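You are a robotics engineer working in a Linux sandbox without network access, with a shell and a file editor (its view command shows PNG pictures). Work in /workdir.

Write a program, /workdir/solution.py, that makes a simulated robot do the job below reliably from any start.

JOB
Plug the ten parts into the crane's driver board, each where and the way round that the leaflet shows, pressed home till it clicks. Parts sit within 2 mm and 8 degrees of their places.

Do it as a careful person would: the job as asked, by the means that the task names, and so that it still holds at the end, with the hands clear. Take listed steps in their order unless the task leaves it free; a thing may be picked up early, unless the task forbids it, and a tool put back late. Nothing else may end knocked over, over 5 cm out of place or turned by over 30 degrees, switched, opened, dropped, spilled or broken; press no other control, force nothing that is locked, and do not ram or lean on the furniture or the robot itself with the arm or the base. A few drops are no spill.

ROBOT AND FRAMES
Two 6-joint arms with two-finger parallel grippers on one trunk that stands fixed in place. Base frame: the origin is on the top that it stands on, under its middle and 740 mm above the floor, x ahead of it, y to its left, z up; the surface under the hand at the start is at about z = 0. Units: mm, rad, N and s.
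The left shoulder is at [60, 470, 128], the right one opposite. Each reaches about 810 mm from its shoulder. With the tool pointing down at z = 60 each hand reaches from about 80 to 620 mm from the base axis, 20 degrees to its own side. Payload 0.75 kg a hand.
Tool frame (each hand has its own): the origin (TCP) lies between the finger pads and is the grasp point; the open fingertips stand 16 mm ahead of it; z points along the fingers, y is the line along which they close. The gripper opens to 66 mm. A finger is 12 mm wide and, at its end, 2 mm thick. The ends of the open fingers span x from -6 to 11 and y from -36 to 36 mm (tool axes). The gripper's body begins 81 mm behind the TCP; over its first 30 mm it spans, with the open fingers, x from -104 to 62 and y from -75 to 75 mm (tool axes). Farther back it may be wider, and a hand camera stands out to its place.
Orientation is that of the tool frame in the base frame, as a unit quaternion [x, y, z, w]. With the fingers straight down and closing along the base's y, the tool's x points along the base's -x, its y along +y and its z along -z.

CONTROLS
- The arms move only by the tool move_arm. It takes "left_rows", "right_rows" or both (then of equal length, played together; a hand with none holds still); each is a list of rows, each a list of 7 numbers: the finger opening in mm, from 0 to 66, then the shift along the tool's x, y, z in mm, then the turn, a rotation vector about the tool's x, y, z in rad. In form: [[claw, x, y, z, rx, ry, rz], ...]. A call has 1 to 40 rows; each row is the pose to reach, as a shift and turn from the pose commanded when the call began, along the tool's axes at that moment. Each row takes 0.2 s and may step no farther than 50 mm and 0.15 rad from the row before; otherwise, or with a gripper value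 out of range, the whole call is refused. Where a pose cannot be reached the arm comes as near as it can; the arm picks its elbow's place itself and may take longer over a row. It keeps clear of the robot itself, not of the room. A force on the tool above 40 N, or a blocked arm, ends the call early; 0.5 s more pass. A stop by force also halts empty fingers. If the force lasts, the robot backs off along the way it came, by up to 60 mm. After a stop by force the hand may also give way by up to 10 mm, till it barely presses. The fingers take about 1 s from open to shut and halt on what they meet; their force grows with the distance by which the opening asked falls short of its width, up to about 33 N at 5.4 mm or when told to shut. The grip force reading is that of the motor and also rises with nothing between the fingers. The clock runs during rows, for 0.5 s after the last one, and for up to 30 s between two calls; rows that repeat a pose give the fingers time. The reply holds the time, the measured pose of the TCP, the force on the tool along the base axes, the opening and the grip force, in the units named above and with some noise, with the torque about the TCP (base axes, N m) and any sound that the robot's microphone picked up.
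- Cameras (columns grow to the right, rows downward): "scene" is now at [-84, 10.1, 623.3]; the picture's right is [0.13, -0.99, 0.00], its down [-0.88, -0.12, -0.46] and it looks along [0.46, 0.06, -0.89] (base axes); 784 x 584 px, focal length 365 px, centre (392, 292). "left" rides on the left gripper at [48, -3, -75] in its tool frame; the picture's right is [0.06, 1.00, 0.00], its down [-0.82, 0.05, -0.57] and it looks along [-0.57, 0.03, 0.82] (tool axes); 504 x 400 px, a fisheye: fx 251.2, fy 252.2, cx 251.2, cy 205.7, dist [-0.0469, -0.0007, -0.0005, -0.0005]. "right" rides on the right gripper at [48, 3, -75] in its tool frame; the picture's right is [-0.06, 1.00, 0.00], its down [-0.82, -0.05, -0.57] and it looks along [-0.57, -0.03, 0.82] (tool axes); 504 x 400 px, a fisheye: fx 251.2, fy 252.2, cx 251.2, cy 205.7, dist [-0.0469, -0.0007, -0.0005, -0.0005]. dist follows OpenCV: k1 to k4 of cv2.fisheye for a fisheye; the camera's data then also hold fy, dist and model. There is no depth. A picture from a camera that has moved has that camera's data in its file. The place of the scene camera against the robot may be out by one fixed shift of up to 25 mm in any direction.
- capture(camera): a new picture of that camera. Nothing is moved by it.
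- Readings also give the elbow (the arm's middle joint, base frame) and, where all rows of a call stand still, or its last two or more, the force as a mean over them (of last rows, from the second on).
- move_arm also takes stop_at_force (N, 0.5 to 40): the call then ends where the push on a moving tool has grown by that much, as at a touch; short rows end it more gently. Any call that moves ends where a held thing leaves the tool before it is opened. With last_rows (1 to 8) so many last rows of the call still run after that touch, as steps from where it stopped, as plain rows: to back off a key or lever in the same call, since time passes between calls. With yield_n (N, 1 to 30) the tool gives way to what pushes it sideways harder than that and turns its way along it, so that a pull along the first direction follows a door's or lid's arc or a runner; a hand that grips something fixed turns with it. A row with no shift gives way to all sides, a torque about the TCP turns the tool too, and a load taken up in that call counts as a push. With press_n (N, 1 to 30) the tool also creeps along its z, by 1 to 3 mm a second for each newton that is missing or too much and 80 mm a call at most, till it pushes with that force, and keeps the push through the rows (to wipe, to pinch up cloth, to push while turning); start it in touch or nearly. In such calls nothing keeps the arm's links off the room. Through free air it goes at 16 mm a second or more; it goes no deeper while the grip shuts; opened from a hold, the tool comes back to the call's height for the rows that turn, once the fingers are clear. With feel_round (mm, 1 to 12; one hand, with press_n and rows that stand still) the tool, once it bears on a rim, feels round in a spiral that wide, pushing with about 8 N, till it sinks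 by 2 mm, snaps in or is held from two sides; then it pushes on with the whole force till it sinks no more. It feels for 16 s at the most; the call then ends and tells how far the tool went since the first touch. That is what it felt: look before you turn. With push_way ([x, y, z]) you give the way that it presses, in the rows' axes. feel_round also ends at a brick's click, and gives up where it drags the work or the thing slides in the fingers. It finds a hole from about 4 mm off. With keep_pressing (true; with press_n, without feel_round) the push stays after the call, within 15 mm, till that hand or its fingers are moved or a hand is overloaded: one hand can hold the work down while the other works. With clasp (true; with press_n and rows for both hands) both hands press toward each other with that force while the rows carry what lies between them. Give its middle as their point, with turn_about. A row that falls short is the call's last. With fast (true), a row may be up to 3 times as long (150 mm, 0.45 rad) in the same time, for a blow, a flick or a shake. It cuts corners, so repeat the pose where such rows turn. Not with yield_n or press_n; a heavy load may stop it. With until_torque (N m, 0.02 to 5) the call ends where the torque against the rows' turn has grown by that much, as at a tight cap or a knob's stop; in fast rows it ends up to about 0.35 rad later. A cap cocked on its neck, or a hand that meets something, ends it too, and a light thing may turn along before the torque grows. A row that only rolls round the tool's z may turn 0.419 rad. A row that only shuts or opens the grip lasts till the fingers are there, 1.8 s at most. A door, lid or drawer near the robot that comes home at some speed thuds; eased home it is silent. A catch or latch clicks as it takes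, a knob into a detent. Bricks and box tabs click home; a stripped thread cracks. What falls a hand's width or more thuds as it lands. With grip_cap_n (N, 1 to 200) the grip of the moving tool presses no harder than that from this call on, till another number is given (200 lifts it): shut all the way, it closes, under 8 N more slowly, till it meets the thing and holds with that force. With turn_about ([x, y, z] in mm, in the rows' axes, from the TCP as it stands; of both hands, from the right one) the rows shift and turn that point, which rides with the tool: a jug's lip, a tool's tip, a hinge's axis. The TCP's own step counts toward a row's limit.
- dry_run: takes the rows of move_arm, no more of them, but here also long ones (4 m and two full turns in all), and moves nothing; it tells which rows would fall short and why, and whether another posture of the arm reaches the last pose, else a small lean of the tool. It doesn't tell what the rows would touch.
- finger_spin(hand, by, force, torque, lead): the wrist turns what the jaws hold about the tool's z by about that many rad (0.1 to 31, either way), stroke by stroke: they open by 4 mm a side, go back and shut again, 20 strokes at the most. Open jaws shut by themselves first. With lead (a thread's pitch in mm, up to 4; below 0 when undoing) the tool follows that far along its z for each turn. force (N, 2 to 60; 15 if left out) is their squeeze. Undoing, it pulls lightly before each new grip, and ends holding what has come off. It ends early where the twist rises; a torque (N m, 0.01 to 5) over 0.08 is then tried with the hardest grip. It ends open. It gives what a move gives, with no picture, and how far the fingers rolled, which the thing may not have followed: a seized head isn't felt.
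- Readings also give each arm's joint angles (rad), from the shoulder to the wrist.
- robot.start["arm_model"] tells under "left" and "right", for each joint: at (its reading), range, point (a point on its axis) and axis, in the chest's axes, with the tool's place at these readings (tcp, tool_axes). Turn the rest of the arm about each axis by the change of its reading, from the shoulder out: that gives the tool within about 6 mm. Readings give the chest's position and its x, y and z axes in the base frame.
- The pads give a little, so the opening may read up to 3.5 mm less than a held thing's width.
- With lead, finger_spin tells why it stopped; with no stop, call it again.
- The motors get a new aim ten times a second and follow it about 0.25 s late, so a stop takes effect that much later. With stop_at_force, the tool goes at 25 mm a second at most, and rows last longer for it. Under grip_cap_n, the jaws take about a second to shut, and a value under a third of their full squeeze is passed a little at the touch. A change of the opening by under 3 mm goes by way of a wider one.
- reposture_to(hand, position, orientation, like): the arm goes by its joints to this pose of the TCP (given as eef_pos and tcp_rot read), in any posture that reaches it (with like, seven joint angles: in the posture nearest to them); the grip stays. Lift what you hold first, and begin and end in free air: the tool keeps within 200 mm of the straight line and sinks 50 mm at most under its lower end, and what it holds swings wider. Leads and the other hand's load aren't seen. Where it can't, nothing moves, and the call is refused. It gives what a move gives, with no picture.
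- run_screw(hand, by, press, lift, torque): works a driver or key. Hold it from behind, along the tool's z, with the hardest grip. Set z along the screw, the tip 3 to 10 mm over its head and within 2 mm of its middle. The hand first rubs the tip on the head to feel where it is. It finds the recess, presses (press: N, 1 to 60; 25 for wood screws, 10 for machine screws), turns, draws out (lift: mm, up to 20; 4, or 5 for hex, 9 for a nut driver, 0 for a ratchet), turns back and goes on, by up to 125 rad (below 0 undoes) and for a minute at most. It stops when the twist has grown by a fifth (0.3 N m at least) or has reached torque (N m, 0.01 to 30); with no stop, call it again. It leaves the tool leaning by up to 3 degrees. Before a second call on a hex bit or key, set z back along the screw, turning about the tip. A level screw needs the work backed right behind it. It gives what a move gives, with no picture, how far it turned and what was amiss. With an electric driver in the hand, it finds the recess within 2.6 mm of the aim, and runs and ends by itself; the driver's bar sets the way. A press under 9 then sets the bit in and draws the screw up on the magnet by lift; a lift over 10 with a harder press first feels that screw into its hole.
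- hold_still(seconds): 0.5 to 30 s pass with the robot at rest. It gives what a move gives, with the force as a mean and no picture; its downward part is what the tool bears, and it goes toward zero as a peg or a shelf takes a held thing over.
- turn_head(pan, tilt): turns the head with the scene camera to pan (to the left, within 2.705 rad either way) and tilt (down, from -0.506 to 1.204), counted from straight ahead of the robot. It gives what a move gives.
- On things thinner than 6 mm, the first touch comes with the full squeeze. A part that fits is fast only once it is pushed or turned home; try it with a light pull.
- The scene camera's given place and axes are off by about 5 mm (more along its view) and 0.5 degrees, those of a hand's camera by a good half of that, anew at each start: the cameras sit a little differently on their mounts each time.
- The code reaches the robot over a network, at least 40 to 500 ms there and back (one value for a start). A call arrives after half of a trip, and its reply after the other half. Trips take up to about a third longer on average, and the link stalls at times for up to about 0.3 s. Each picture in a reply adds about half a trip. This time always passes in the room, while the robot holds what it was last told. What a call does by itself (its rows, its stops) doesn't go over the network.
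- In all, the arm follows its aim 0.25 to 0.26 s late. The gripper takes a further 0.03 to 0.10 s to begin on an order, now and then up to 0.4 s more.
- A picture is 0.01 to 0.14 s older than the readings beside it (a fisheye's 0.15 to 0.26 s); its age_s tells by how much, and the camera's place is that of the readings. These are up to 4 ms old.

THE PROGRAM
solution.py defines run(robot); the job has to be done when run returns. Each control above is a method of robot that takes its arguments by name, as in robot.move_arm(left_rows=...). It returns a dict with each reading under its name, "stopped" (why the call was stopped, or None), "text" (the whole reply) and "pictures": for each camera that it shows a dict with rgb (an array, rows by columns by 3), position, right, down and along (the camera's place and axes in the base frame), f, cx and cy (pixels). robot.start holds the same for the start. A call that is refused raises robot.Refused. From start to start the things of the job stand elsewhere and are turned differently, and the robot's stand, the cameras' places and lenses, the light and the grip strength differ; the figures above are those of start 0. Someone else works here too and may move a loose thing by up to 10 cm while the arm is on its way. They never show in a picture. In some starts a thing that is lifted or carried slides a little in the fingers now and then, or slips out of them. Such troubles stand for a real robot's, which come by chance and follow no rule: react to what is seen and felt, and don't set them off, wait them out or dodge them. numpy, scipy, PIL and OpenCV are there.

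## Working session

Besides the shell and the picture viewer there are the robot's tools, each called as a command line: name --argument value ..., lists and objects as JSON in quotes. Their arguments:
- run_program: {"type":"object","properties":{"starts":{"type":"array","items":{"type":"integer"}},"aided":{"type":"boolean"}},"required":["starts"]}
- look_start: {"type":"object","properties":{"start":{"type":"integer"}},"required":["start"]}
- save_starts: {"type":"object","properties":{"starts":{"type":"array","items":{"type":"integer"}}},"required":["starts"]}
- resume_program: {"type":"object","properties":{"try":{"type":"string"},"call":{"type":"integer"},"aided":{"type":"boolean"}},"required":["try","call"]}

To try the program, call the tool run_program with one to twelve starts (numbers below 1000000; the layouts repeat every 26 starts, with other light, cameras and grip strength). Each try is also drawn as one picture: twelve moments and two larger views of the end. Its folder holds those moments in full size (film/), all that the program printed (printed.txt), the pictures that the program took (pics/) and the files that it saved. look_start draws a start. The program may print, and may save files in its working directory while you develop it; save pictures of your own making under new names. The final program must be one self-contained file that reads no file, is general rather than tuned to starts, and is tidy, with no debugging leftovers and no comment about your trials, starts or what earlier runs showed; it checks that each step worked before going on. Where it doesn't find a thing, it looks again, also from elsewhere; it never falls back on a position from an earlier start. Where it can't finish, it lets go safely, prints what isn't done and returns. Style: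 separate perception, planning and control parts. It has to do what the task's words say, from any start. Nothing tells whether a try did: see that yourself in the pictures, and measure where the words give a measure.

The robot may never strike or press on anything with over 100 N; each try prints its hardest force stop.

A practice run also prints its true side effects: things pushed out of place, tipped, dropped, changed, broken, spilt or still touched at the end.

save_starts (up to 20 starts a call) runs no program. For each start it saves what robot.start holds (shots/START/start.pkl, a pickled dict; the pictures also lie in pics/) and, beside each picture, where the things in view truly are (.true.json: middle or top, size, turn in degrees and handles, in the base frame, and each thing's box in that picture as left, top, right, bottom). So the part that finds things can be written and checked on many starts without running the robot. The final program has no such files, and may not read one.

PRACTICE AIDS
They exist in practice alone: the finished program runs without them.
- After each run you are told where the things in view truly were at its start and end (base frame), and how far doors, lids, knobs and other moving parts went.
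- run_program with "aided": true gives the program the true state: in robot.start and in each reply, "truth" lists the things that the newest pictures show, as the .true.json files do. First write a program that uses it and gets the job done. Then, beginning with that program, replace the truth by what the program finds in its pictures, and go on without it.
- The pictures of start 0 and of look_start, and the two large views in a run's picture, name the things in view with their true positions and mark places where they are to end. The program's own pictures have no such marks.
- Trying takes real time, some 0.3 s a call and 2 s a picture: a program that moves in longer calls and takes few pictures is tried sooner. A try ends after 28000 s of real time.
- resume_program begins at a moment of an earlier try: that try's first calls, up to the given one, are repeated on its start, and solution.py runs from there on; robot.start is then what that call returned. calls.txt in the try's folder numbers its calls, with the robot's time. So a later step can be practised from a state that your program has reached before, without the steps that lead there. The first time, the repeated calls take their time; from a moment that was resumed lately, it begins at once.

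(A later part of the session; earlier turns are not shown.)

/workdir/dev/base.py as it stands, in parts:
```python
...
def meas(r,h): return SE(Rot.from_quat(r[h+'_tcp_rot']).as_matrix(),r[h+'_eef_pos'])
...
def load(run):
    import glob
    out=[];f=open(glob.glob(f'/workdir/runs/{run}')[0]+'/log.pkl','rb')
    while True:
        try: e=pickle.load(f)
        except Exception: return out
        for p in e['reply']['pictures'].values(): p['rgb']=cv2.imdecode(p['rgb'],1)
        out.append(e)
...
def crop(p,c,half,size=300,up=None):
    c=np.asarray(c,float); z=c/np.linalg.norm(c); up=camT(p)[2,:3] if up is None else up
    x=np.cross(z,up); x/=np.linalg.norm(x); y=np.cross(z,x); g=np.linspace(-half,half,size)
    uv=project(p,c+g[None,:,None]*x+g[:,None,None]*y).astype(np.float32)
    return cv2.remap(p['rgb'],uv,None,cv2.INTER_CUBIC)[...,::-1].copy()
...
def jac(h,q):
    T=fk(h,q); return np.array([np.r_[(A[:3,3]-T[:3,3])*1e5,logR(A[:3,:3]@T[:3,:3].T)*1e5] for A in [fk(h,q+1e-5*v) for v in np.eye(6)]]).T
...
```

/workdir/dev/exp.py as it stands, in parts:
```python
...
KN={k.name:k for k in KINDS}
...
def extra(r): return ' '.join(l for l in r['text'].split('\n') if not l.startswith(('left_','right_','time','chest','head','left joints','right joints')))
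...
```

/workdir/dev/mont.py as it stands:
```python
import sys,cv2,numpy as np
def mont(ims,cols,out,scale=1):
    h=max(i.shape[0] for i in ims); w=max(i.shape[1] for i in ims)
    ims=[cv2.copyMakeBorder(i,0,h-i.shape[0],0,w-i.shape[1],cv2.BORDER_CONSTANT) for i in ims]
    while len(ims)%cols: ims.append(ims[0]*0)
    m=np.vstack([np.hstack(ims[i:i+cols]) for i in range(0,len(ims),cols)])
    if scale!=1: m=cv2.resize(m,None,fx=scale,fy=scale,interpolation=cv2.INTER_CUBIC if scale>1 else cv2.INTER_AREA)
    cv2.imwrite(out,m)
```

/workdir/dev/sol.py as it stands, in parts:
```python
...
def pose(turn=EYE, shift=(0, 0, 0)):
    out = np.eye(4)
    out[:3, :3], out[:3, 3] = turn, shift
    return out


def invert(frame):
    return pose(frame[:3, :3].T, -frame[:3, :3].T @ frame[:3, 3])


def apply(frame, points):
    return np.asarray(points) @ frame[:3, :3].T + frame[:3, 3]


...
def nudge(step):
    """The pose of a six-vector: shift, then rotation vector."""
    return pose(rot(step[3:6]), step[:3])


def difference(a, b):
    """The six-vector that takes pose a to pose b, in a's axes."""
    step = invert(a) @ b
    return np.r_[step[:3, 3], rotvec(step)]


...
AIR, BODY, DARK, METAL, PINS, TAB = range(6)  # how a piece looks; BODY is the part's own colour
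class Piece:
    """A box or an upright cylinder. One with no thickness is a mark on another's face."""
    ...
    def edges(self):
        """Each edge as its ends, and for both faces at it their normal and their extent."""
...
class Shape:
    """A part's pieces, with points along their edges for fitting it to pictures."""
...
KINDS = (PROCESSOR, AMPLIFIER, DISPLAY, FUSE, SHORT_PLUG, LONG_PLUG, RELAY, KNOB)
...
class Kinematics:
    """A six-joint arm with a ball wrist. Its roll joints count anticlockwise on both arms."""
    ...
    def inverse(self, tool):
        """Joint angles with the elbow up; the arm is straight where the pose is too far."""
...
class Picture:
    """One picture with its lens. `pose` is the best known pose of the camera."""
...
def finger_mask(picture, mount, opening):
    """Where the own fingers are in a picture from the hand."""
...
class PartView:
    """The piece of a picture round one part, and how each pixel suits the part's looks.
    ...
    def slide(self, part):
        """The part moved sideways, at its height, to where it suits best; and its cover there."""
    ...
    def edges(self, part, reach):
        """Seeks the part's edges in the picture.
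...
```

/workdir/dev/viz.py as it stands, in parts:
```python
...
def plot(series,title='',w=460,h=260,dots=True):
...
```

run_program --starts '[12,14]' --aided true

```text
start 12: the program ran to its end; ended at 308 s after 272 calls; force stops 1, the hardest at 44 N; side effects: none; picture: runs/009_start12/film.png
truly, at the start (base frame, mm): processor module middle [324.0, 50.0, 15.0], turned -151.0 degrees; amplifier module middle [340.0, -30.0, 18.0], turned 92.0 degrees; amplifier module middle [222.0, -120.0, 12.0], turned -82.0 degrees; display module middle [431.0, 59.0, 14.0], turned 161.0 degrees; plug-in relay middle [478.0, -152.0, 14.0], turned 2.0 degrees; plug-in relay middle [272.0, 73.0, 20.0], turned -103.0 degrees; flat fuse middle [484.0, 116.0, 3.0], turned 99.0 degrees; short terminal plug middle [225.0, 91.0, 11.0], turned -59.0 degrees; long terminal plug middle [174.0, 25.0, 11.0], turned 45.0 degrees; speed knob middle [366.0, -116.0, 14.0], turned -156.0 degrees; socketed circuit board middle [360.0, 225.0, 17.0], turned -90.0 degrees; leaflet middle [622.0, 171.0, 133.0], turned -87.0 degrees; antistatic parts board middle [360.0, -35.0, 6.0], turned -90.0 degrees; blue club t-shirt middle [305.0, -315.0, 31.0], its own corners (two of the hem, then the upper outer ends) [[301.0, -311.0, 31.0], [307.0, -329.0, 1.0], [326.0, -258.0, 1.0], [361.0, -409.0, 1.0]], the middle of its top edge [374.0, -319.0, 2.0], 19% lying open
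truly, at the end (base frame, mm): processor module middle [332.0, 286.0, 29.0], turned -90.0 degrees; amplifier module middle [332.0, 237.0, 32.0], turned -90.0 degrees; amplifier module middle [222.0, -120.0, 12.0], turned -82.0 degrees; display module middle [360.0, 159.0, 29.0], turned -90.0 degrees; plug-in relay middle [478.0, -152.0, 14.0], turned 2.0 degrees; plug-in relay middle [396.0, 231.0, 34.0], turned 90.0 degrees; flat fuse middle [484.0, 116.0, 3.0], turned 99.0 degrees; short terminal plug middle [402.0, 301.0, 31.0], turned 91.0 degrees; long terminal plug middle [404.0, 154.0, 34.0], turned -88.0 degrees; speed knob middle [366.0, -116.0, 14.0], turned -156.0 degrees; socketed circuit board middle [360.0, 225.0, 17.0], turned -90.0 degrees; blue club t-shirt middle [305.0, -315.0, 31.0], its own corners (two of the hem, then the upper outer ends) [[301.0, -311.0, 31.0], [307.0, -329.0, 1.0], [326.0, -258.0, 1.0], [361.0, -409.0, 1.0]], the middle of its top edge [374.0, -319.0, 2.0], 19% lying open; leaflet middle [622.0, 171.0, 133.0], turned -87.0 degrees; antistatic parts board middle [360.0, -35.0, 6.0], turned -90.0 degrees
[0.31 0.15 0.73]
 width 12.9 27.2
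 held [-0.49  0.38 -0.94] [-0.33 -0.21 -0.84]
 board 29 [-0.02  0.07  0.3 ]
saved plug-in relay 173
   5.0 [ 0.3  0.1  6.1  0.   0.  -0.2] 5.8 stops so far: 1, the hardest at 44 N
   2.0 [ 0.  -0.2  2.9 -0.1  0.  -0.2] 4.6 stops so far: 1, the hardest at 44 N
   -1.0 [ 0.1 -0.   0.  -0.1  0.1 -0.2] 6.9 stops so far: 1, the hardest at 44 N
   -4.0 [-0.2  0.2 -1.1 -0.  -0.  -0.2] 7.9 heard: snap stops so far: 1, the hardest at 44 N
   -7.0 [-0.2  0.2 -1.3 -0.  -0.  -0.2] 14.3 stops so far: 1, the hardest at 44 N
   -10.0 [-0.1  0.2 -1.4 -0.  -0.  -0.2] 20.5 stops so far: 1, the hardest at 44 N
   -13.0 [ 0.1  0.4 -1.5  0.3 -0.1 -0.3] 26.8 stops so far: 1, the hardest at 44 N
   -16.0 [ 0.4  0.9 -2.3  0.5 -0.4 -0.2] 28.6 stops so far: 1, the hardest at 44 N
short terminal plug [ 7.46  9.51 -0.58] grasp err [-0.97  0.88 -0.37]
 width 12.9 26.4
 held [-0.3  -1.31  0.  ] [ 0.11 -0.41 -1.68]
 board 19 [-0.53  0.13 -0.02]
saved short terminal plug 216
   5.0 [ 0.4 -0.1  2.6 -0.3  0.2 -0.1] 6.1 stops so far: 1, the hardest at 44 N
   2.0 [ 0.4 -0.4  0.4 -0.2  0.2 -0.1] 8.7 heard: snap stops so far: 1, the hardest at 44 N
   -1.0 [ 0.4 -0.3  0.2 -0.1  0.2 -0.1] 18.5 stops so far: 1, the hardest at 44 N
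   -4.0 [ 0.5 -0.3  0.1 -0.1  0.1 -0.1] 23.8 stops so far: 1, the hardest at 44 N
   -7.0 [ 0.8  0.  -0.4 -0.  -0.  -0.3] 29.4 stops so far: 1, the hardest at 44 N
   -10.0 [ 1.1  0.  -1.8  0.4 -0.1 -0.2] 30.3 stops so far: 1, the hardest at 44 N
   -13.0 [ 1.3 -0.2 -3.1  0.5 -0.3 -0.2] 30.6 stops so far: 1, the hardest at 44 N
   -16.0 [ 1.7  0.1 -3.9  0.6 -0.4 -0.3] 33.6 stops so far: 1, the hardest at 44 N
long terminal plug [ 8.72  7.71 -0.35] grasp err [-0.3  -0.46 -0.64]
 width 12.9 27.2
 held [ 0.14 -0.09 -0.02] [ 0.    0.37 -0.33]
 board 12 [0.66 0.47 0.03]
saved long terminal plug 259
   5.0 [ 1.2  1.2  7.3  0.2 -0.2  0.2] 0.8 stops so far: 1, the hardest at 44 N
   2.0 [ 1.7  1.4  6.   0.4 -0.4  0.1] 1.9 stops so far: 1, the hardest at 44 N
   -1.0 [ 2.1  1.5  5.6  0.5 -0.6  0.1] 6.3 stops so far: 1, the hardest at 44 N
   -4.0 [ 2.2  1.6  5.7  0.5 -0.6  0.1] 8.3 stops so far: 1, the hardest at 44 N
   -7.0 [ 2.7  1.6  5.6  0.7 -0.9  0.1] 11.2 stops so far: 1, the hardest at 44 N
   -10.0 [ 3.4  1.5  5.4  0.9 -1.2  0.2] 15.6 stops so far: 1, the hardest at 44 N
   -13.0 [ 4.   1.5  5.2  1.1 -1.3  0.3] 15.8 stops so far: 1, the hardest at 44 N
   -16.0 [ 4.7  1.6  5.2  1.2 -1.7  0.3] 18.6 stops so far: 1, the hardest at 44 N

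start 14: the program ran to its end; ended at 242 s after 225 calls; force stops 1, the hardest at 48 N; side effects: none; picture: runs/009_start14/film.png
truly, at the start (base frame, mm): processor module middle [293.0, -47.0, 15.0], turned -178.0 degrees; amplifier module middle [226.0, 83.0, 12.0], turned -130.0 degrees; amplifier module middle [307.0, -209.0, 12.0], turned -9.0 degrees; display module middle [216.0, 23.0, 8.0], turned -154.0 degrees; plug-in relay middle [262.0, -111.0, 20.0], turned -154.0 degrees; plug-in relay middle [239.0, -180.0, 14.0], turned -166.0 degrees; flat fuse middle [375.0, -86.0, 9.0], turned 85.0 degrees; short terminal plug middle [199.0, -46.0, 11.0], turned -60.0 degrees; long terminal plug middle [401.0, -142.0, 17.0], turned 26.0 degrees; speed knob middle [487.0, 142.0, 8.0], turned -93.0 degrees; blue club t-shirt middle [305.0, -315.0, 31.0], its own corners (two of the hem, then the upper outer ends) [[301.0, -311.0, 31.0], [307.0, -329.0, 1.0], [326.0, -258.0, 1.0], [361.0, -409.0, 1.0]], the middle of its top edge [373.0, -320.0, 2.0], 19% lying open; antistatic parts board middle [360.0, -35.0, 6.0], turned -90.0 degrees; socketed circuit board middle [360.0, 225.0, 17.0], turned -90.0 degrees; leaflet middle [617.0, 99.0, 133.0], turned -91.0 degrees
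truly, at the end (base frame, mm): processor module middle [332.0, 285.0, 29.0], turned -90.0 degrees; amplifier module middle [332.0, 237.0, 32.0], turned -90.0 degrees; amplifier module middle [307.0, -209.0, 12.0], turned -9.0 degrees; display module middle [365.0, 157.0, 28.0], turned -90.0 degrees; plug-in relay middle [262.0, -111.0, 20.0], turned -154.0 degrees; plug-in relay middle [239.0, -180.0, 14.0], turned -166.0 degrees; flat fuse middle [375.0, -86.0, 9.0], turned 85.0 degrees; short terminal plug middle [402.0, 301.0, 31.0], turned 91.0 degrees; long terminal plug middle [401.0, -142.0, 17.0], turned 26.0 degrees; speed knob middle [324.0, 135.0, 28.0], turned -174.0 degrees; socketed circuit board middle [360.0, 225.0, 17.0], turned -90.0 degrees; blue club t-shirt middle [305.0, -315.0, 31.0], its own corners (two of the hem, then the upper outer ends) [[301.0, -311.0, 31.0], [307.0, -329.0, 1.0], [326.0, -258.0, 1.0], [361.0, -409.0, 1.0]], the middle of its top edge [373.0, -320.0, 2.0], 19% lying open; antistatic parts board middle [360.0, -35.0, 6.0], turned -90.0 degrees; leaflet middle [618.0, 99.0, 133.0], turned -91.0 degrees
module [10.32  1.78 -0.06] grasp err [ 0.59 -0.22 -0.71]
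 width 25.2 20.0
 held [ 0.76 -0.19 -0.29] [ 0.22 -0.09  0.6 ]
 board 15 [ 0.33 -0.22  0.09]
saved display module 127
   5.0 [ 0.7  1.   4.8 -0.   0.  -0.2] 3.7 stops so far: 1, the hardest at 48 N
   2.0 [ 1.1  1.6  4.9  0.4 -0.1 -0.2] 5.6 stops so far: 1, the hardest at 48 N
   -1.0 [ 1.5  2.9  4.1  0.8 -0.3 -0.2] 3.1 stops so far: 1, the hardest at 48 N
   -4.0 [ 1.1  2.9  2.3  0.8 -0.4 -0.2] 4.0 stops so far: 1, the hardest at 48 N
   -7.0 [ 1.8  3.3  1.4  1.1 -0.7 -0.2] 5.0 stops so far: 1, the hardest at 48 N
   -10.0 [ 1.5  4.6 -0.4  1.3 -0.9 -0. ] 8.1 stops so far: 1, the hardest at 48 N
   -13.0 [ 1.6  4.8 -0.9  1.4 -1.  -0. ] 14.0 stops so far: 1, the hardest at 48 N
   -16.0 [ 1.9  4.9 -1.   1.5 -1.1 -0. ] 11.7 stops so far: 1, the hardest at 48 N
short terminal plug [10.75  2.56  0.69] grasp err [1.34 1.05 1.1 ]
 width 13.0 19.6
 held [ 1.22 -0.94 -0.27] [ 0.1   0.39 -0.42]
 board 22 [-0.48  0.17 -0.22]
saved short terminal plug 170
   5.0 [ 0.3  0.7  5.7  0.1 -0.  -0.2] 0.4 stops so far: 1, the hardest at 48 N
   2.0 [ 0.2  0.6  4.4  0.2 -0.  -0.2] 1.4 stops so far: 1, the hardest at 48 N
   -1.0 [ 0.3  0.6  3.4  0.5 -0.1 -0.1] 4.3 stops so far: 1, the hardest at 48 N
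   -4.0 [-0.1  0.4  2.3  0.5  0.  -0.1] 9.6 heard: snap stops so far: 1, the hardest at 48 N
   -7.0 [ 0.1  0.6  2.2  0.6 -0.1 -0.3] 14.2 stops so far: 1, the hardest at 48 N
   -10.0 [ 0.   0.7  2.2  0.9 -0.2 -0.3] 17.5 stops so far: 1, the hardest at 48 N
   -13.0 [ 0.1  0.8  2.2  1.  -0.3 -0.3] 21.6 stops so far: 1, the hardest at 48 N
   -16.0 [ 0.5  0.7  0.6  1.3 -0.5 -0.2] 23.1 stops so far: 1, the hardest at 48 N
speed knob [8.79 5.74 0.41] grasp err [0.1  0.01 1.6 ]
 width 18.2 20.6
 held [-0.04  0.31  0.09] [ 0.07  0.11 -0.03]
 board 19 [-0.04 -0.32  0.2 ]
saved speed knob 212
   8.5 [ 2.3  0.2 10.9  0.3 -0.5 -0.2] -2.8 stops so far: 1, the hardest at 48 N
   5.5 [ 4.5  1.5 11.3  0.6 -0.9 -0.2] 0.6 stops so far: 1, the hardest at 48 N
   2.5 [ 5.7  2.7 11.2  0.9 -1.3 -0.1] 2.1 stops so far: 1, the hardest at 48 N
   -0.5 [ 6.9  3.6 10.3  1.2 -1.5 -0.1] 4.2 stops so far: 1, the hardest at 48 N
   -3.5 [ 7.6  4.1  8.8  1.2 -1.6 -0.1] 5.5 stops so far: 1, the hardest at 48 N
   -6.5 [ 9.   5.2  8.8  1.6 -1.9 -0.1] 11.1 stops so far: 1, the hardest at 48 N
   -9.5 [10.3  5.7  7.1  1.7 -2.3 -0.2] 11.9 stops so far: 1, the hardest at 48 N
   -12.5 [11.4  6.4  5.5  1.8 -2.4 -0.2] 10.5 stops so far: 1, the hardest at 48 N
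```

```bash
cd /workdir && for s in 12 14; do head -36 runs/009_start$s/printed.txt | sed 's/stops so far.*//' | cut -c1-250; done
```

```text
34 12.6 0.09 | 30 3.8 0.1 | 38 1.3 0.12 | 38 0.7 0.12 | 36 0.7 0.16 | 38 0.1 0.16 | 35 0.4 0.18 | 37 0.3 0.18 | 
saved cal 17
processor module [ 8.99 12.34 -0.91] grasp err [ 0.66 -0.38  0.19]
 width 19.2 27.1
 held [ 0.22  0.07 -0.18] [ 0.8   0.1  -0.32]
 board 9 [-0.46  0.02  0.51]
saved processor module 46
   5.0 [-0.   1.1  4.6 -0.1 -0.   0. ] 6.4 
   2.0 [ 0.1  0.8  3.3 -0.1 -0.1  0.1] 8.7 
   -1.0 [ 0.2  0.4 -0.3 -0.2 -0.1  0. ] 7.8 
   -4.0 [ 0.7  0.2 -1.4 -0.2 -0.3 -0. ] 15.5 heard: snap
   -7.0 [ 0.9  0.3 -1.6 -0.  -0.3 -0. ] 24.0 
   -10.0 [ 0.9  0.3 -2.1  0.1 -0.4  0.1] 31.5 
   -13.0 [ 0.9  0.3 -1.8  0.1 -0.5  0.1] 5.1 
amplifier module [ 9.81 12.63  0.04] grasp err [0.98 1.03 0.43]
 width 16.0 26.6
 held [ 0.55 -0.77 -0.11] [ 0.1   0.24 -0.02]
 board 20 [ 0.06 -0.3   0.  ]
saved amplifier module 88
   5.0 [ 0.8 -0.   5.2 -0.2 -0.2  0.2] -1.3 
   2.0 [ 1.1  0.3  3.1  0.2 -0.5  0.1] 0.9 
   -1.0 [ 1.   0.3  2.   0.4 -0.6  0.1] 3.1 
   -4.0 [ 0.7  0.2  0.9  0.6 -0.6  0.1] 7.4 heard: snap 
   -7.0 [ 0.8  0.1  0.7  0.5 -0.7  0.2] 9.8 
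   -10.0 [ 1.   0.1  0.6  0.5 -0.7  0.2] 19.4 
   -13.0 [ 1.2  0.2  0.2  0.7 -1.  -0.1] 22.4 
   -16.0 [ 1.5  0.3 -0.5  0.8 -1.1 -0.1] 25.9 
display module [ 8.48 14.76 -1.25] grasp err [-0.54  1.48 -0.31]
 width 25.1 26.8
 held [ 0.85 -1.79 -0.75] [-0.03 -0.5  -0.28]
 board 13 [ 0.69 -0.23  0.24]
saved display module 131
   5.0 [ 1.5  0.7  6.2 -0.1 -0.2  0.1] -2.9 
   2.0 [ 1.5  1.2  4.7  0.1 -0.5 -0. ] 2.0 
   -1.0 [ 1.4  1.1  4.4  0.2 -0.6 -0.1] 4.5 
   -4.0 [ 1.6  1.   4.3  0.3 -0.7 -0.1] 7.4 
35 18.0 0.11 | 37 4.6 0.11 | 38 3.1 0.11 | 37 0.8 0.1 | 36 0.6 0.14 | 39 0.8 0.16 | 35 0.7 0.19 | 34 0.2 0.18 | 
saved cal 17
processor module [11.45  3.4   0.33] grasp err [ 0.81 -2.63  1.81]
 width 19.0 20.1
 held [ 1.22 -0.67 -0.11] [ 0.04  1.04 -0.12]
 board 10 [ 0.44 -0.04 -0.28]
saved processor module 43
   5.0 [ 0.8  0.4  5.7  0.1 -0.3 -0.3] 6.6 
   2.0 [-0.   1.2  2.6  0.2 -0.1 -0.2] 6.6 
   -1.0 [-0.   1.4  0.6  0.4 -0.1 -0.1] 8.0 heard: snap
   -4.0 [-0.   1.4  0.5  0.4 -0.1 -0.1] 18.1 
   -7.0 [-0.   1.4  0.5  0.5 -0.   0. ] 26.3 
   -10.0 [-0.   1.6  0.4  0.9 -0.3  0. ] 35.9 
   -13.0 [ 0.2  1.6  0.5  0.9 -0.4  0. ] 3.3 heard: pop 
amplifier module [9.27 2.26 0.08] grasp err [ 0.5   1.33 -1.37]
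 width 16.1 19.9
 held [ 0.02  1.1  -0.16] [0.43 0.07 1.09]
 board 28 [-0.15  0.09 -0.26]
saved amplifier module 85
   5.0 [-0.2 -0.4  6.2  0.2 -0.2  0.1] 5.8 
   2.0 [ 0.2  0.2  4.1  0.2 -0.2  0.1] 6.6 
   -1.0 [ 0.2 -0.   2.3  0.2 -0.2  0.1] 8.5 heard: snap 
   -4.0 [ 0.4 -0.1  1.8  0.3 -0.3  0.1] 17.4 
   -7.0 [ 0.8 -0.2  1.1  0.4 -0.5  0.1] 19.1 
   -10.0 [ 1.  -0.  -0.1  0.6 -0.6  0.1] 23.1 
   -13.0 [ 1.1 -0.1 -0.9  0.7 -0.7  0.1] 24.8 
   -16.0 [ 1.9 -0.1 -2.8  0.7 -0.8  0.3] 31.9 
display module [10.32  1.78 -0.06] grasp err [ 0.59 -0.22 -0.71]
 width 25.2 20.0
 held [ 0.76 -0.19 -0.29] [ 0.22 -0.09  0.6 ]
 board 15 [ 0.33 -0.22  0.09]
saved display module 127
   5.0 [ 0.7  1.   4.8 -0.   0.  -0.2] 3.7 
   2.0 [ 1.1  1.6  4.9  0.4 -0.1 -0.2] 5.6 
   -1.0 [ 1.5  2.9  4.1  0.8 -0.3 -0.2] 3.1 
   -4.0 [ 1.1  2.9  2.3  0.8 -0.4 -0.2] 4.0 
```

```bash
cd /workdir && cat > /tmp/t.py <<'E'
from exp import *
from viz import *
ims=[]
for st,ks in ((12,('processor module','long terminal plug')),(14,('speed knob',))):
  for e in base.load(f'009_start{st}'):
    n=e['note']
    if e['call']=='capture' and n and n['tag']!='look' and n['k'] in ks:
        p=Picture(e['reply']['pictures']['left']); m=finger_mask(p,n['mount'],n['w']); im=p.rgb[...,::-1].copy(); im=((im/255)**.75*270).clip(0,255).astype(np.uint8)
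        im[cv2.morphologyEx(m,cv2.MORPH_GRADIENT,np.ones((2,2),np.uint8))>0]=(0,0,255); ims.append(im[:260,80:420])
mont(ims,4,'/tmp/a.png',1.15)
E
./py /tmp/t.py
```

```text
(no output)
```

View /tmp/a.png

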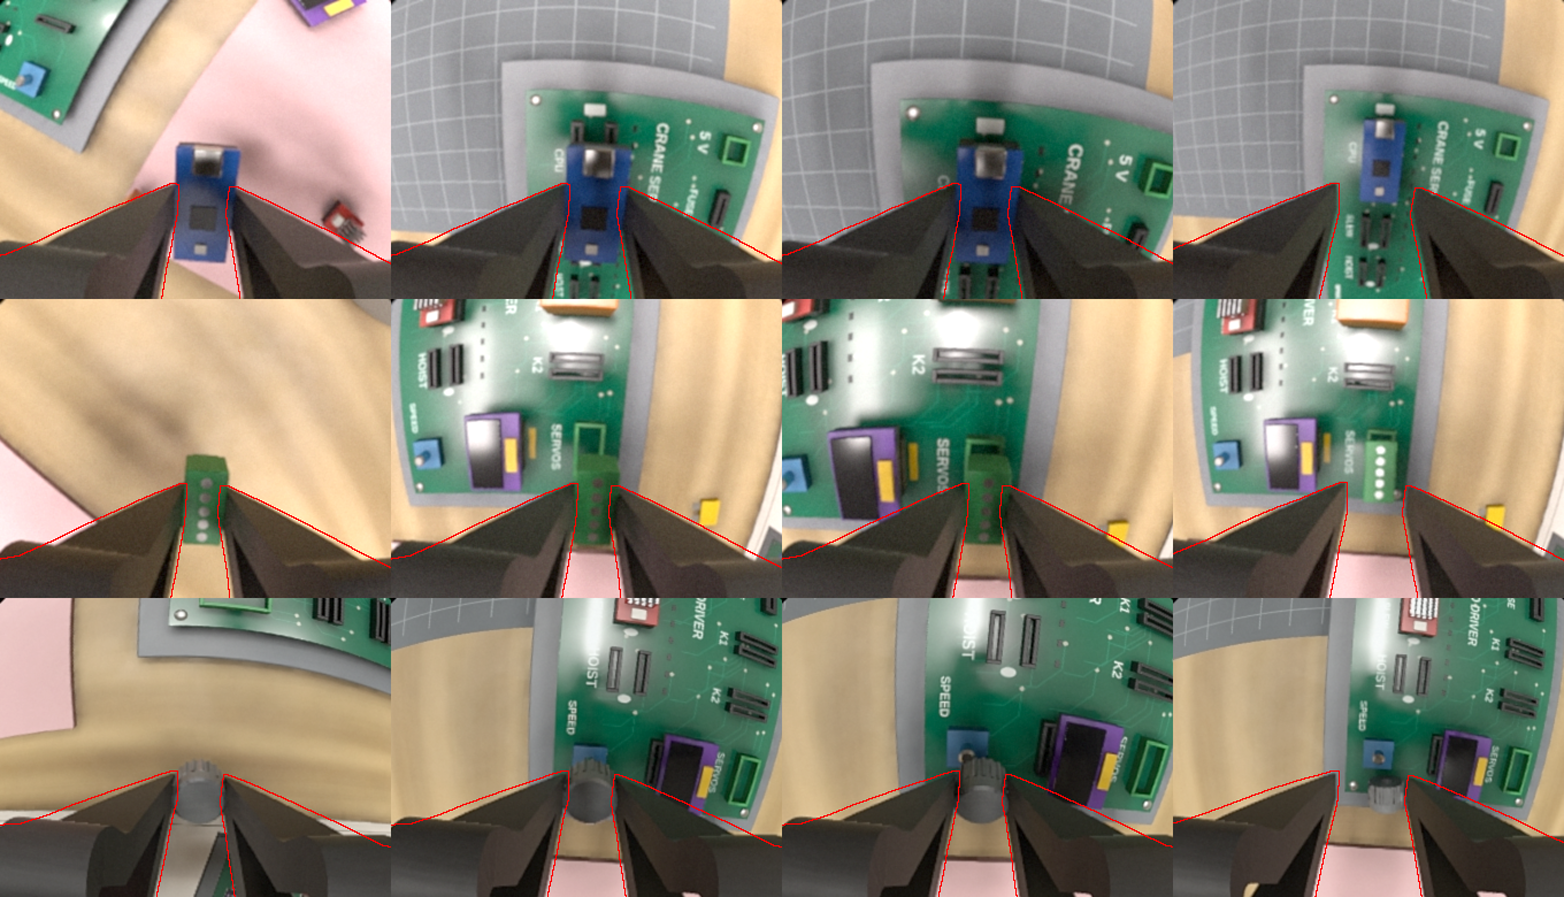

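```bash
cd /workdir
cat >> dev/exp.py <<'E'
def track(run,h='left'):
    L=base.load(run); K=Kinematics(L[0]['reply'],h); T=base.meas(L[0]['reply'],h); out=[]; stops=0
    for e in L:
        if e['call']=='move_arm' and h+'_rows' in e['args']:
            T=T@nudge(e['args'][h+'_rows'][-1][1:]); r=e['reply']; M=base.meas(r,h)
            if r['stopped']: T=M; stops+=1
            out.append(dict(n=e['n'],aim=K.inverse(T),q=K.inverse(M),F=np.array(r[h+'_ft_force']),M=np.array(r[h+'_wrist_torque']),stops=stops,r=r,rows=e['args'][h+'_rows'],note=e['note']))
    return out
E
cat > /tmp/t.py <<'E'
from exp import *
from viz import *
ims=[]
D=[track(f'009_start{st}') for st in (12,14)]
for d in D:
    for i,e in enumerate(d):
        e['tau']=base.jac('left',e['q']).T@np.r_[e['F']/1e3,e['M']]
        if e['r']['stopped']:
            print(e['r']['stopped'],extra(e['r']))
            for x in d[i-4:i+4]: print(x['n'],((x['aim']-x['q'])*1e3).round(),x['F'],x['M'],x['r']['left_eef_pos'])
for j in range(6):
    ims.append(plot([([(e['aim']-e['q'])[j]*1e3 for e in d if e['stops']==s],[e['tau'][j] for e in d if e['stops']==s]) for d in D for s in (0,1)],f'J{j+1}',h=360,dots='only'))
mont(ims,3,'/tmp/a.png')
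E
./py /tmp/t.py
```

```text
stopped in row 1 (left hand): the force on the tool passed its limit at 44 N (the readings are from after the stop); the commanded pose is now the measured one stops so far: 1, the hardest at 44 N stopped in row 1 (left hand): the force on the tool passed its limit at 44 N (the readings are from after the stop); the commanded pose is now the measured one
49 [ -2.  15.  10.  -0. -11.  -2.] [ 2.2 -0.6  7.8] [ 0.29  0.34 -0.04] [329.3, 282.0, 46.0]
50 [ -3.  20.  11.   3. -15.  -5.] [ 2.  -0.4 15.5] [ 0.39  0.51 -0.03] [329.1, 281.6, 44.9]
51 [ -2.  27.  14.   1. -22.  -3.] [-0.5  0.1 24. ] [ 0.52  0.46 -0.12] [329.2, 281.5, 44.7]
52 [ -2.  34.  15.   2. -28.  -1.] [-1.2  1.2 31.5] [ 0.6   0.53 -0.11] [329.2, 281.5, 44.2]
53 [0. 0. 0. 0. 0. 0.] [ 0.  -1.2  5.1] [ 0.26 -0.17 -0.06] [329.2, 281.6, 44.5]
55 [-0. -0.  0. -0. -0. -0.] [ 1.  -0.9  4.2] [ 0.22  0.09 -0.04] [329.3, 281.6, 44.6]
56 [-0.  1. -1.  1.  2. -1.] [ 0.6 -1.2  1.8] [ 0.22  0.27 -0.04] [329.3, 281.6, 44.6]
57 [ -2. -19.  -6.   3.   4.  -1.] [ 0.9  0.7 -8.6] [-0.3  -0.37  0.06] [326.2, 282.2, 98.6]
stopped in row 1 (left hand): the force on the tool passed its limit at 48 N (the readings are from after the stop); the commanded pose is now the measured one heard: pop stops so far: 1, the hardest at 48 N stopped in row 1 (left hand): the force on the tool passed its limit at 48 N (the readings are from after the stop); the commanded pose is now the measured one
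46 [-2. 23.  6.  2. -5. -3.] [ 5.8 -0.8  8. ] [ 0.31  0.2  -0.02] [331.4, 287.4, 42.6]
47 [ -2.  29.   9.   2. -14.  -2.] [ 4.7 -2.7 18.1] [ 0.6   0.14 -0.05] [331.4, 287.4, 42.5]
48 [ -0.  35.  13.  -0. -23.   2.] [ 2.3  0.7 26.3] [ 0.59  0.37 -0.07] [331.4, 287.4, 42.4]
49 [ -1.  46.  10.  -0. -23.   1.] [ 0.6  1.6 35.9] [ 0.71  0.45 -0.06] [331.4, 287.5, 42.3]
50 [0. 0. 0. 0. 0. 0.] [ 1.1 -3.2  3.3] [ 0.06 -0.1  -0.06] [331.4, 287.3, 42.4]
52 [0. 0. 0. 0. 0. 0.] [ 0.8 -0.6  1.4] [ 0.07  0.04 -0.01] [331.4, 287.3, 42.4]
53 [-3. -0.  1.  4. -4. -5.] [-4.1  3.  -1.4] [-0.13 -0.34 -0.01] [331.2, 287.6, 42.6]
54 [ -2. -20.  -6.  -1.   3.   1.] [ 0.2  2.1 -9.9] [-0.16 -0.3   0.05] [328.4, 288.4, 93.9]
```

View /tmp/a.png

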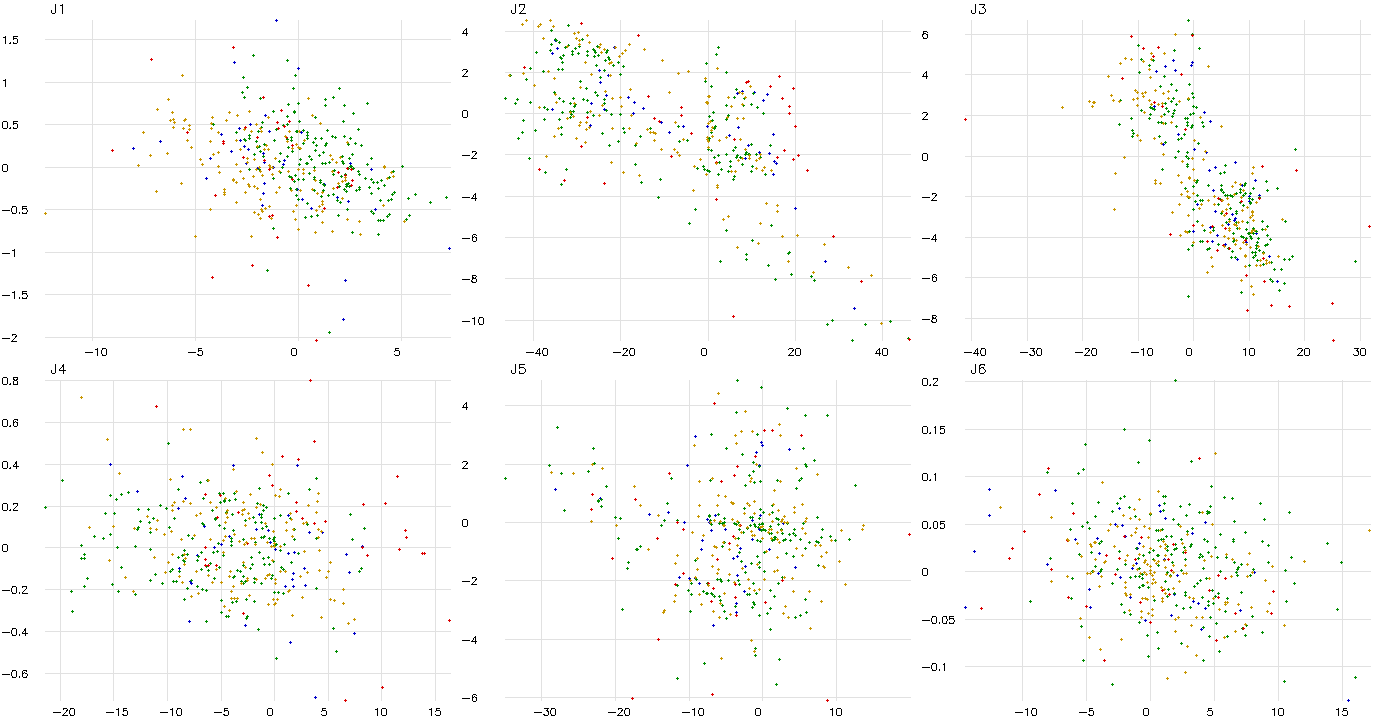

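```bash
cd /workdir
cat > /tmp/t.py <<'E'
from exp import *
from viz import *
G=pickle.load(open('dev/G.pkl','rb')); F=pickle.load(open('dev/F.pkl','rb'))
import sys
ims=[]
for key in sorted(G,key=lambda k:k[1]):
    if not any(key[1].startswith(a) for a in sys.argv[1:]): continue
    l=G[key];k=KN[key[1]]; print(key,len(l))
    for p,t in (l*2)[:7]:
        d=dict(rgb=p.rgb,f=p.focal[0],fy=p.focal[1],cx=p.centre[0],cy=p.centre[1],dist=p.bend[::-1][1:])
        im=base.crop(d,apply(invert(p.pose)@F[key],k.shape.centre),k.shape.radius*1.05,210,p.pose[2,:3]); ims.append(((im/255)**.7*260).clip(0,255).astype(np.uint8))
mont(ims,7,'/tmp/a.png')
E
cp /tmp/t.py dev/crops.py; ./py dev/crops.py amp disp proc
```

```text
(5, 'amplifier module', 0, 'left') 7
(7, 'amplifier module', 0, 'right') 7
(7, 'amplifier module', 180, 'right') 7
(5, 'display module', 0, 'right') 7
(7, 'display module', 17, 'right') 7
(5, 'processor module', 0, 'right') 3
(7, 'processor module', 0, 'right') 6
```

View /tmp/a.png

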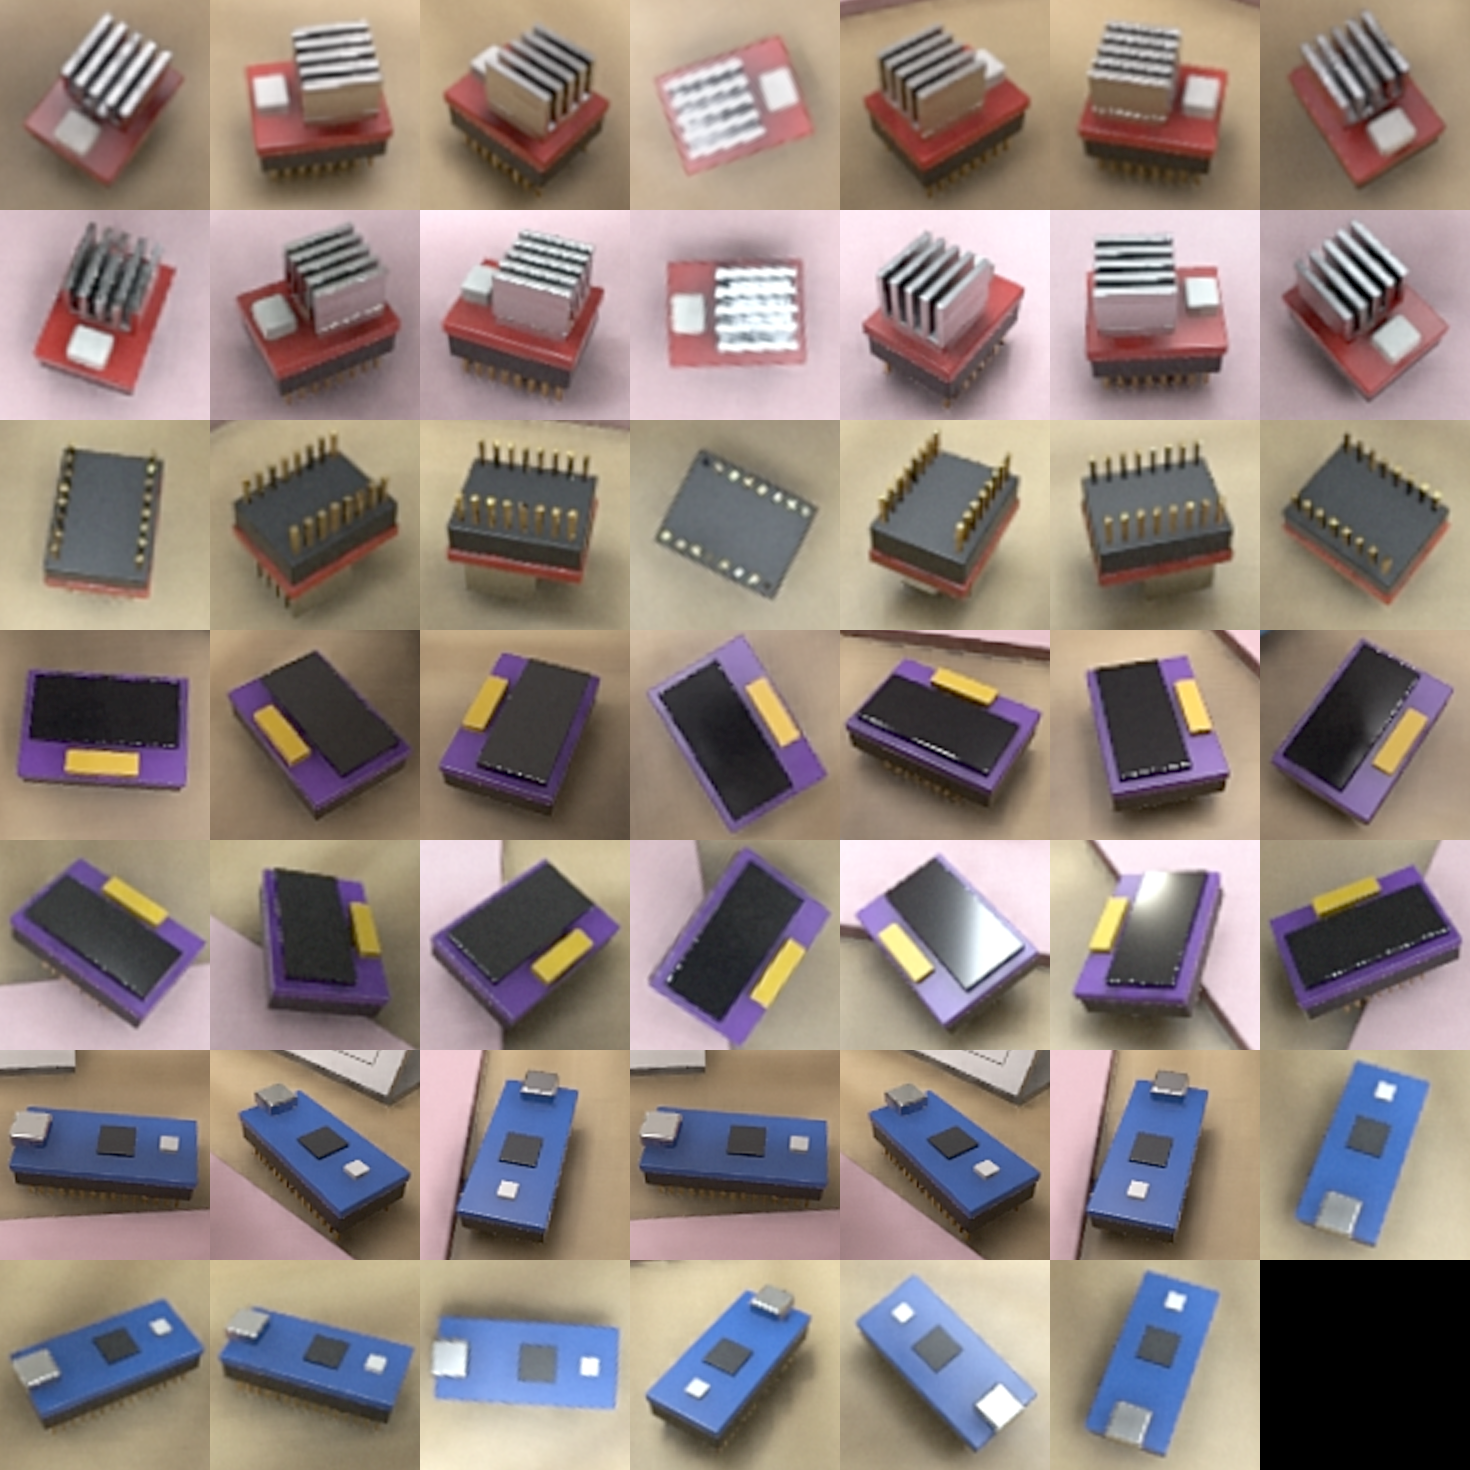

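```bash
cd /workdir && cat > dev/dims.py <<'E'
from exp import *
G=pickle.load(open('dev/G.pkl','rb')); F=pickle.load(open('dev/F.pkl','rb'))
for k in KINDS:
    sets=[]
    for key,l in G.items():
        if key[1]==k.name: sets.append([[PartView(p,p.pose,k,apply(F[key],k.shape.centre),6) for p,_ in l],[F[key]]*len(l)])
    P0=k.shape.pieces; D0=np.array([np.r_[p.low,p.high] for p in P0]); D=D0.copy()
    for reach in (2.5,2.5,2,2,1.5,1.5,1.5):
        nv=sum(len(s[0]) for s in sets); N=D.size+6*nv; A=[];b=[];o=D.size
        for V,T in sets:
            o0=o
            for i,(v,t) in enumerate(zip(V,T)):
                miss,rates,w,c=v.edges(t,reach); idx=v.last[0]; J=np.zeros((len(idx),N)); J[:,o:o+6]=rates; ow=k.shape.owner[idx]; pts=k.shape.points[idx]
                sh=(pts-D[ow,:3]+1e-9)/(D[ow,3:]-D[ow,:3]+2e-9)
                for a in range(3): J[np.arange(len(idx)),ow*6+a]=rates[:,a]*(1-sh[:,a]); J[np.arange(len(idx)),ow*6+3+a]=rates[:,a]*sh[:,a]
                ww=w*c/np.hypot(1,miss/(reach/2)); A.append(J*ww[:,None]); b.append(miss*ww)
                W=np.repeat([3,150],3); J=np.zeros((6,N)); J[:,o:o+6]=np.eye(6)
                for j in range(len(V)): J[:,o0+6*j:o0+6*j+6]-=np.eye(6)/len(V)
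                A.append(J*W[:,None]); b.append(W*np.mean([difference(t,u) for u in T],0)); o+=6
        W=np.array([[.15+1.5*(p.look==BODY)*(a==5) for a in range(6)] for p in P0]).ravel(); A.append(np.eye(D.size,N)*W[:,None]); b.append((D0-D).ravel()*W)
        bi=max(i for i,p in enumerate(P0) if p.look==BODY)
        for a in (0,1): J=np.zeros((1,N)); J[0,[bi*6+a,bi*6+3+a]]=30; A.append(J); b.append([0])
        x=np.linalg.lstsq(np.concatenate(A),np.concatenate(b),rcond=None)[0]; D=D+x[:D.size].reshape(-1,6); o=D.size
        for s in sets:
            for i in range(len(s[0])): s[1][i]=s[1][i]@nudge(x[o:o+6]); o+=6
        for d,d0 in zip(D,D0):
            f=d0[:3]==d0[3:]; d[3:][f]=d[:3][f]
        k.shape=Shape([Piece(p.look,d[3:5]-d[:2],(d[2],d[5]),(d[3:5]+d[:2])/2,p.round) for p,d in zip(P0,D)])
    print(k.name)
    for p,d in zip(P0,D):
        if p.look!=PINS: print('  ',p.look,(d[3:5]-d[:2]).round(1),d[[2,5]].round(1),((d[3:5]+d[:2])/2).round(1))
E
./py dev/dims.py; ./py dev/crops.py flat short speed >/dev/null
```

```text
processor module
   2 [42.9 19.2] [ 6.2 12. ] [-0. -0.]
   1 [43.9 19.9] [11.7 14. ] [0. 0.]
   3 [7.4 7.6] [14.1 18.3] [-18.6  -0.1]
   2 [9. 9.] [14.2 15.2] [2.5 0. ]
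   3 [4.1 4.1] [15.7 15.7] [15.  -0.1]
amplifier module
   2 [20.9 16.4] [ 6.4 11.4] [ 0. -0.]
   1 [22.  17.1] [11.7 14. ] [-0.  0.]
   3 [12.  12.2] [16.2 23.2] [-3.  -0.1]
   3 [4.8 5.7] [14.4 17.5] [ 7.5 -0. ]
display module
   2 [36.8 25.2] [ 6.3 12. ] [-0. -0.]
   1 [38.2 26.2] [11.9 14. ] [0. 0.]
   2 [33.8 15.8] [14.6 16.6] [-0.1 -3. ]
   5 [16.2  5. ] [16.4 16.6] [0.  9.5]
flat fuse
   3 [5.1 0. ] [0.3 5.8] [-5.   0.3]
   3 [5.1 0.1] [0.3 5.7] [4.9 0.3]
   1 [18.5  4.6] [ 5.9 19. ] [ 0. -0.]
short terminal plug
   1 [10.   9.7] [0.4 6. ] [-0.1  0.1]
   1 [12.9 13.6] [ 5.9 20.9] [-0.  0.]
   3 [3.5 3.5] [21.6 21.6] [-2.5 -0. ]
   2 [3.4 0. ] [10.3 14.7] [-2.5 -7.1]
   2 [3.3 0. ] [10.3 14.8] [-2.5  7.1]
   3 [3.5 3.6] [21.6 21.6] [ 2.6 -0. ]
   2 [3.4 0. ] [10.3 14.7] [ 2.6 -7.1]
   2 [3.2 0. ] [10.3 14.8] [2.5 7.1]
long terminal plug
   1 [25.3  9.8] [0.3 6. ] [0. 0.]
   1 [28.1 13.7] [ 5.8 20.9] [0. 0.]
   3 [3.4 3.5] [21.5 21.5] [-10.2  -0.1]
   2 [3.4 0. ] [ 9.4 14. ] [-10.2  -6.9]
   2 [3.3 0. ] [ 9.9 14.6] [-10.2   6.9]
   3 [3.5 3.5] [21.6 21.6] [-5.1 -0.1]
   2 [3.4 0. ] [ 9.7 14.3] [-5.1 -7. ]
   2 [3.5 0. ] [10.  14.6] [-5.1  7. ]
   3 [3.5 3.5] [21.6 21.6] [-0.1 -0.1]
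   2 [3.5 0. ] [ 9.3 13.9] [ 0.1 -6.9]
   2 [3.4 0. ] [10.  14.4] [-0.1  6.9]
   3 [3.5 3.5] [21.5 21.5] [ 5.1 -0.1]
   2 [3.4 0. ] [ 9.3 13.9] [ 5.2 -6.9]
   2 [3.3 0. ] [10.  14.3] [5.1 6.9]
   3 [3.5 3.5] [21.6 21.6] [10.2 -0.1]
   2 [3.5 0. ] [ 9.6 14.1] [10.3 -6.9]
   2 [3.3 0. ] [ 9.8 14.2] [10.1  6.8]
plug-in relay
   1 [13.6 27.5] [ 6. 28.] [-0.  0.]
speed knob
   1 [18.  18.6] [-0.1 16. ] [0. 0.]
   2 [6.6 6.6] [0. 0.] [-0. -0.]
```

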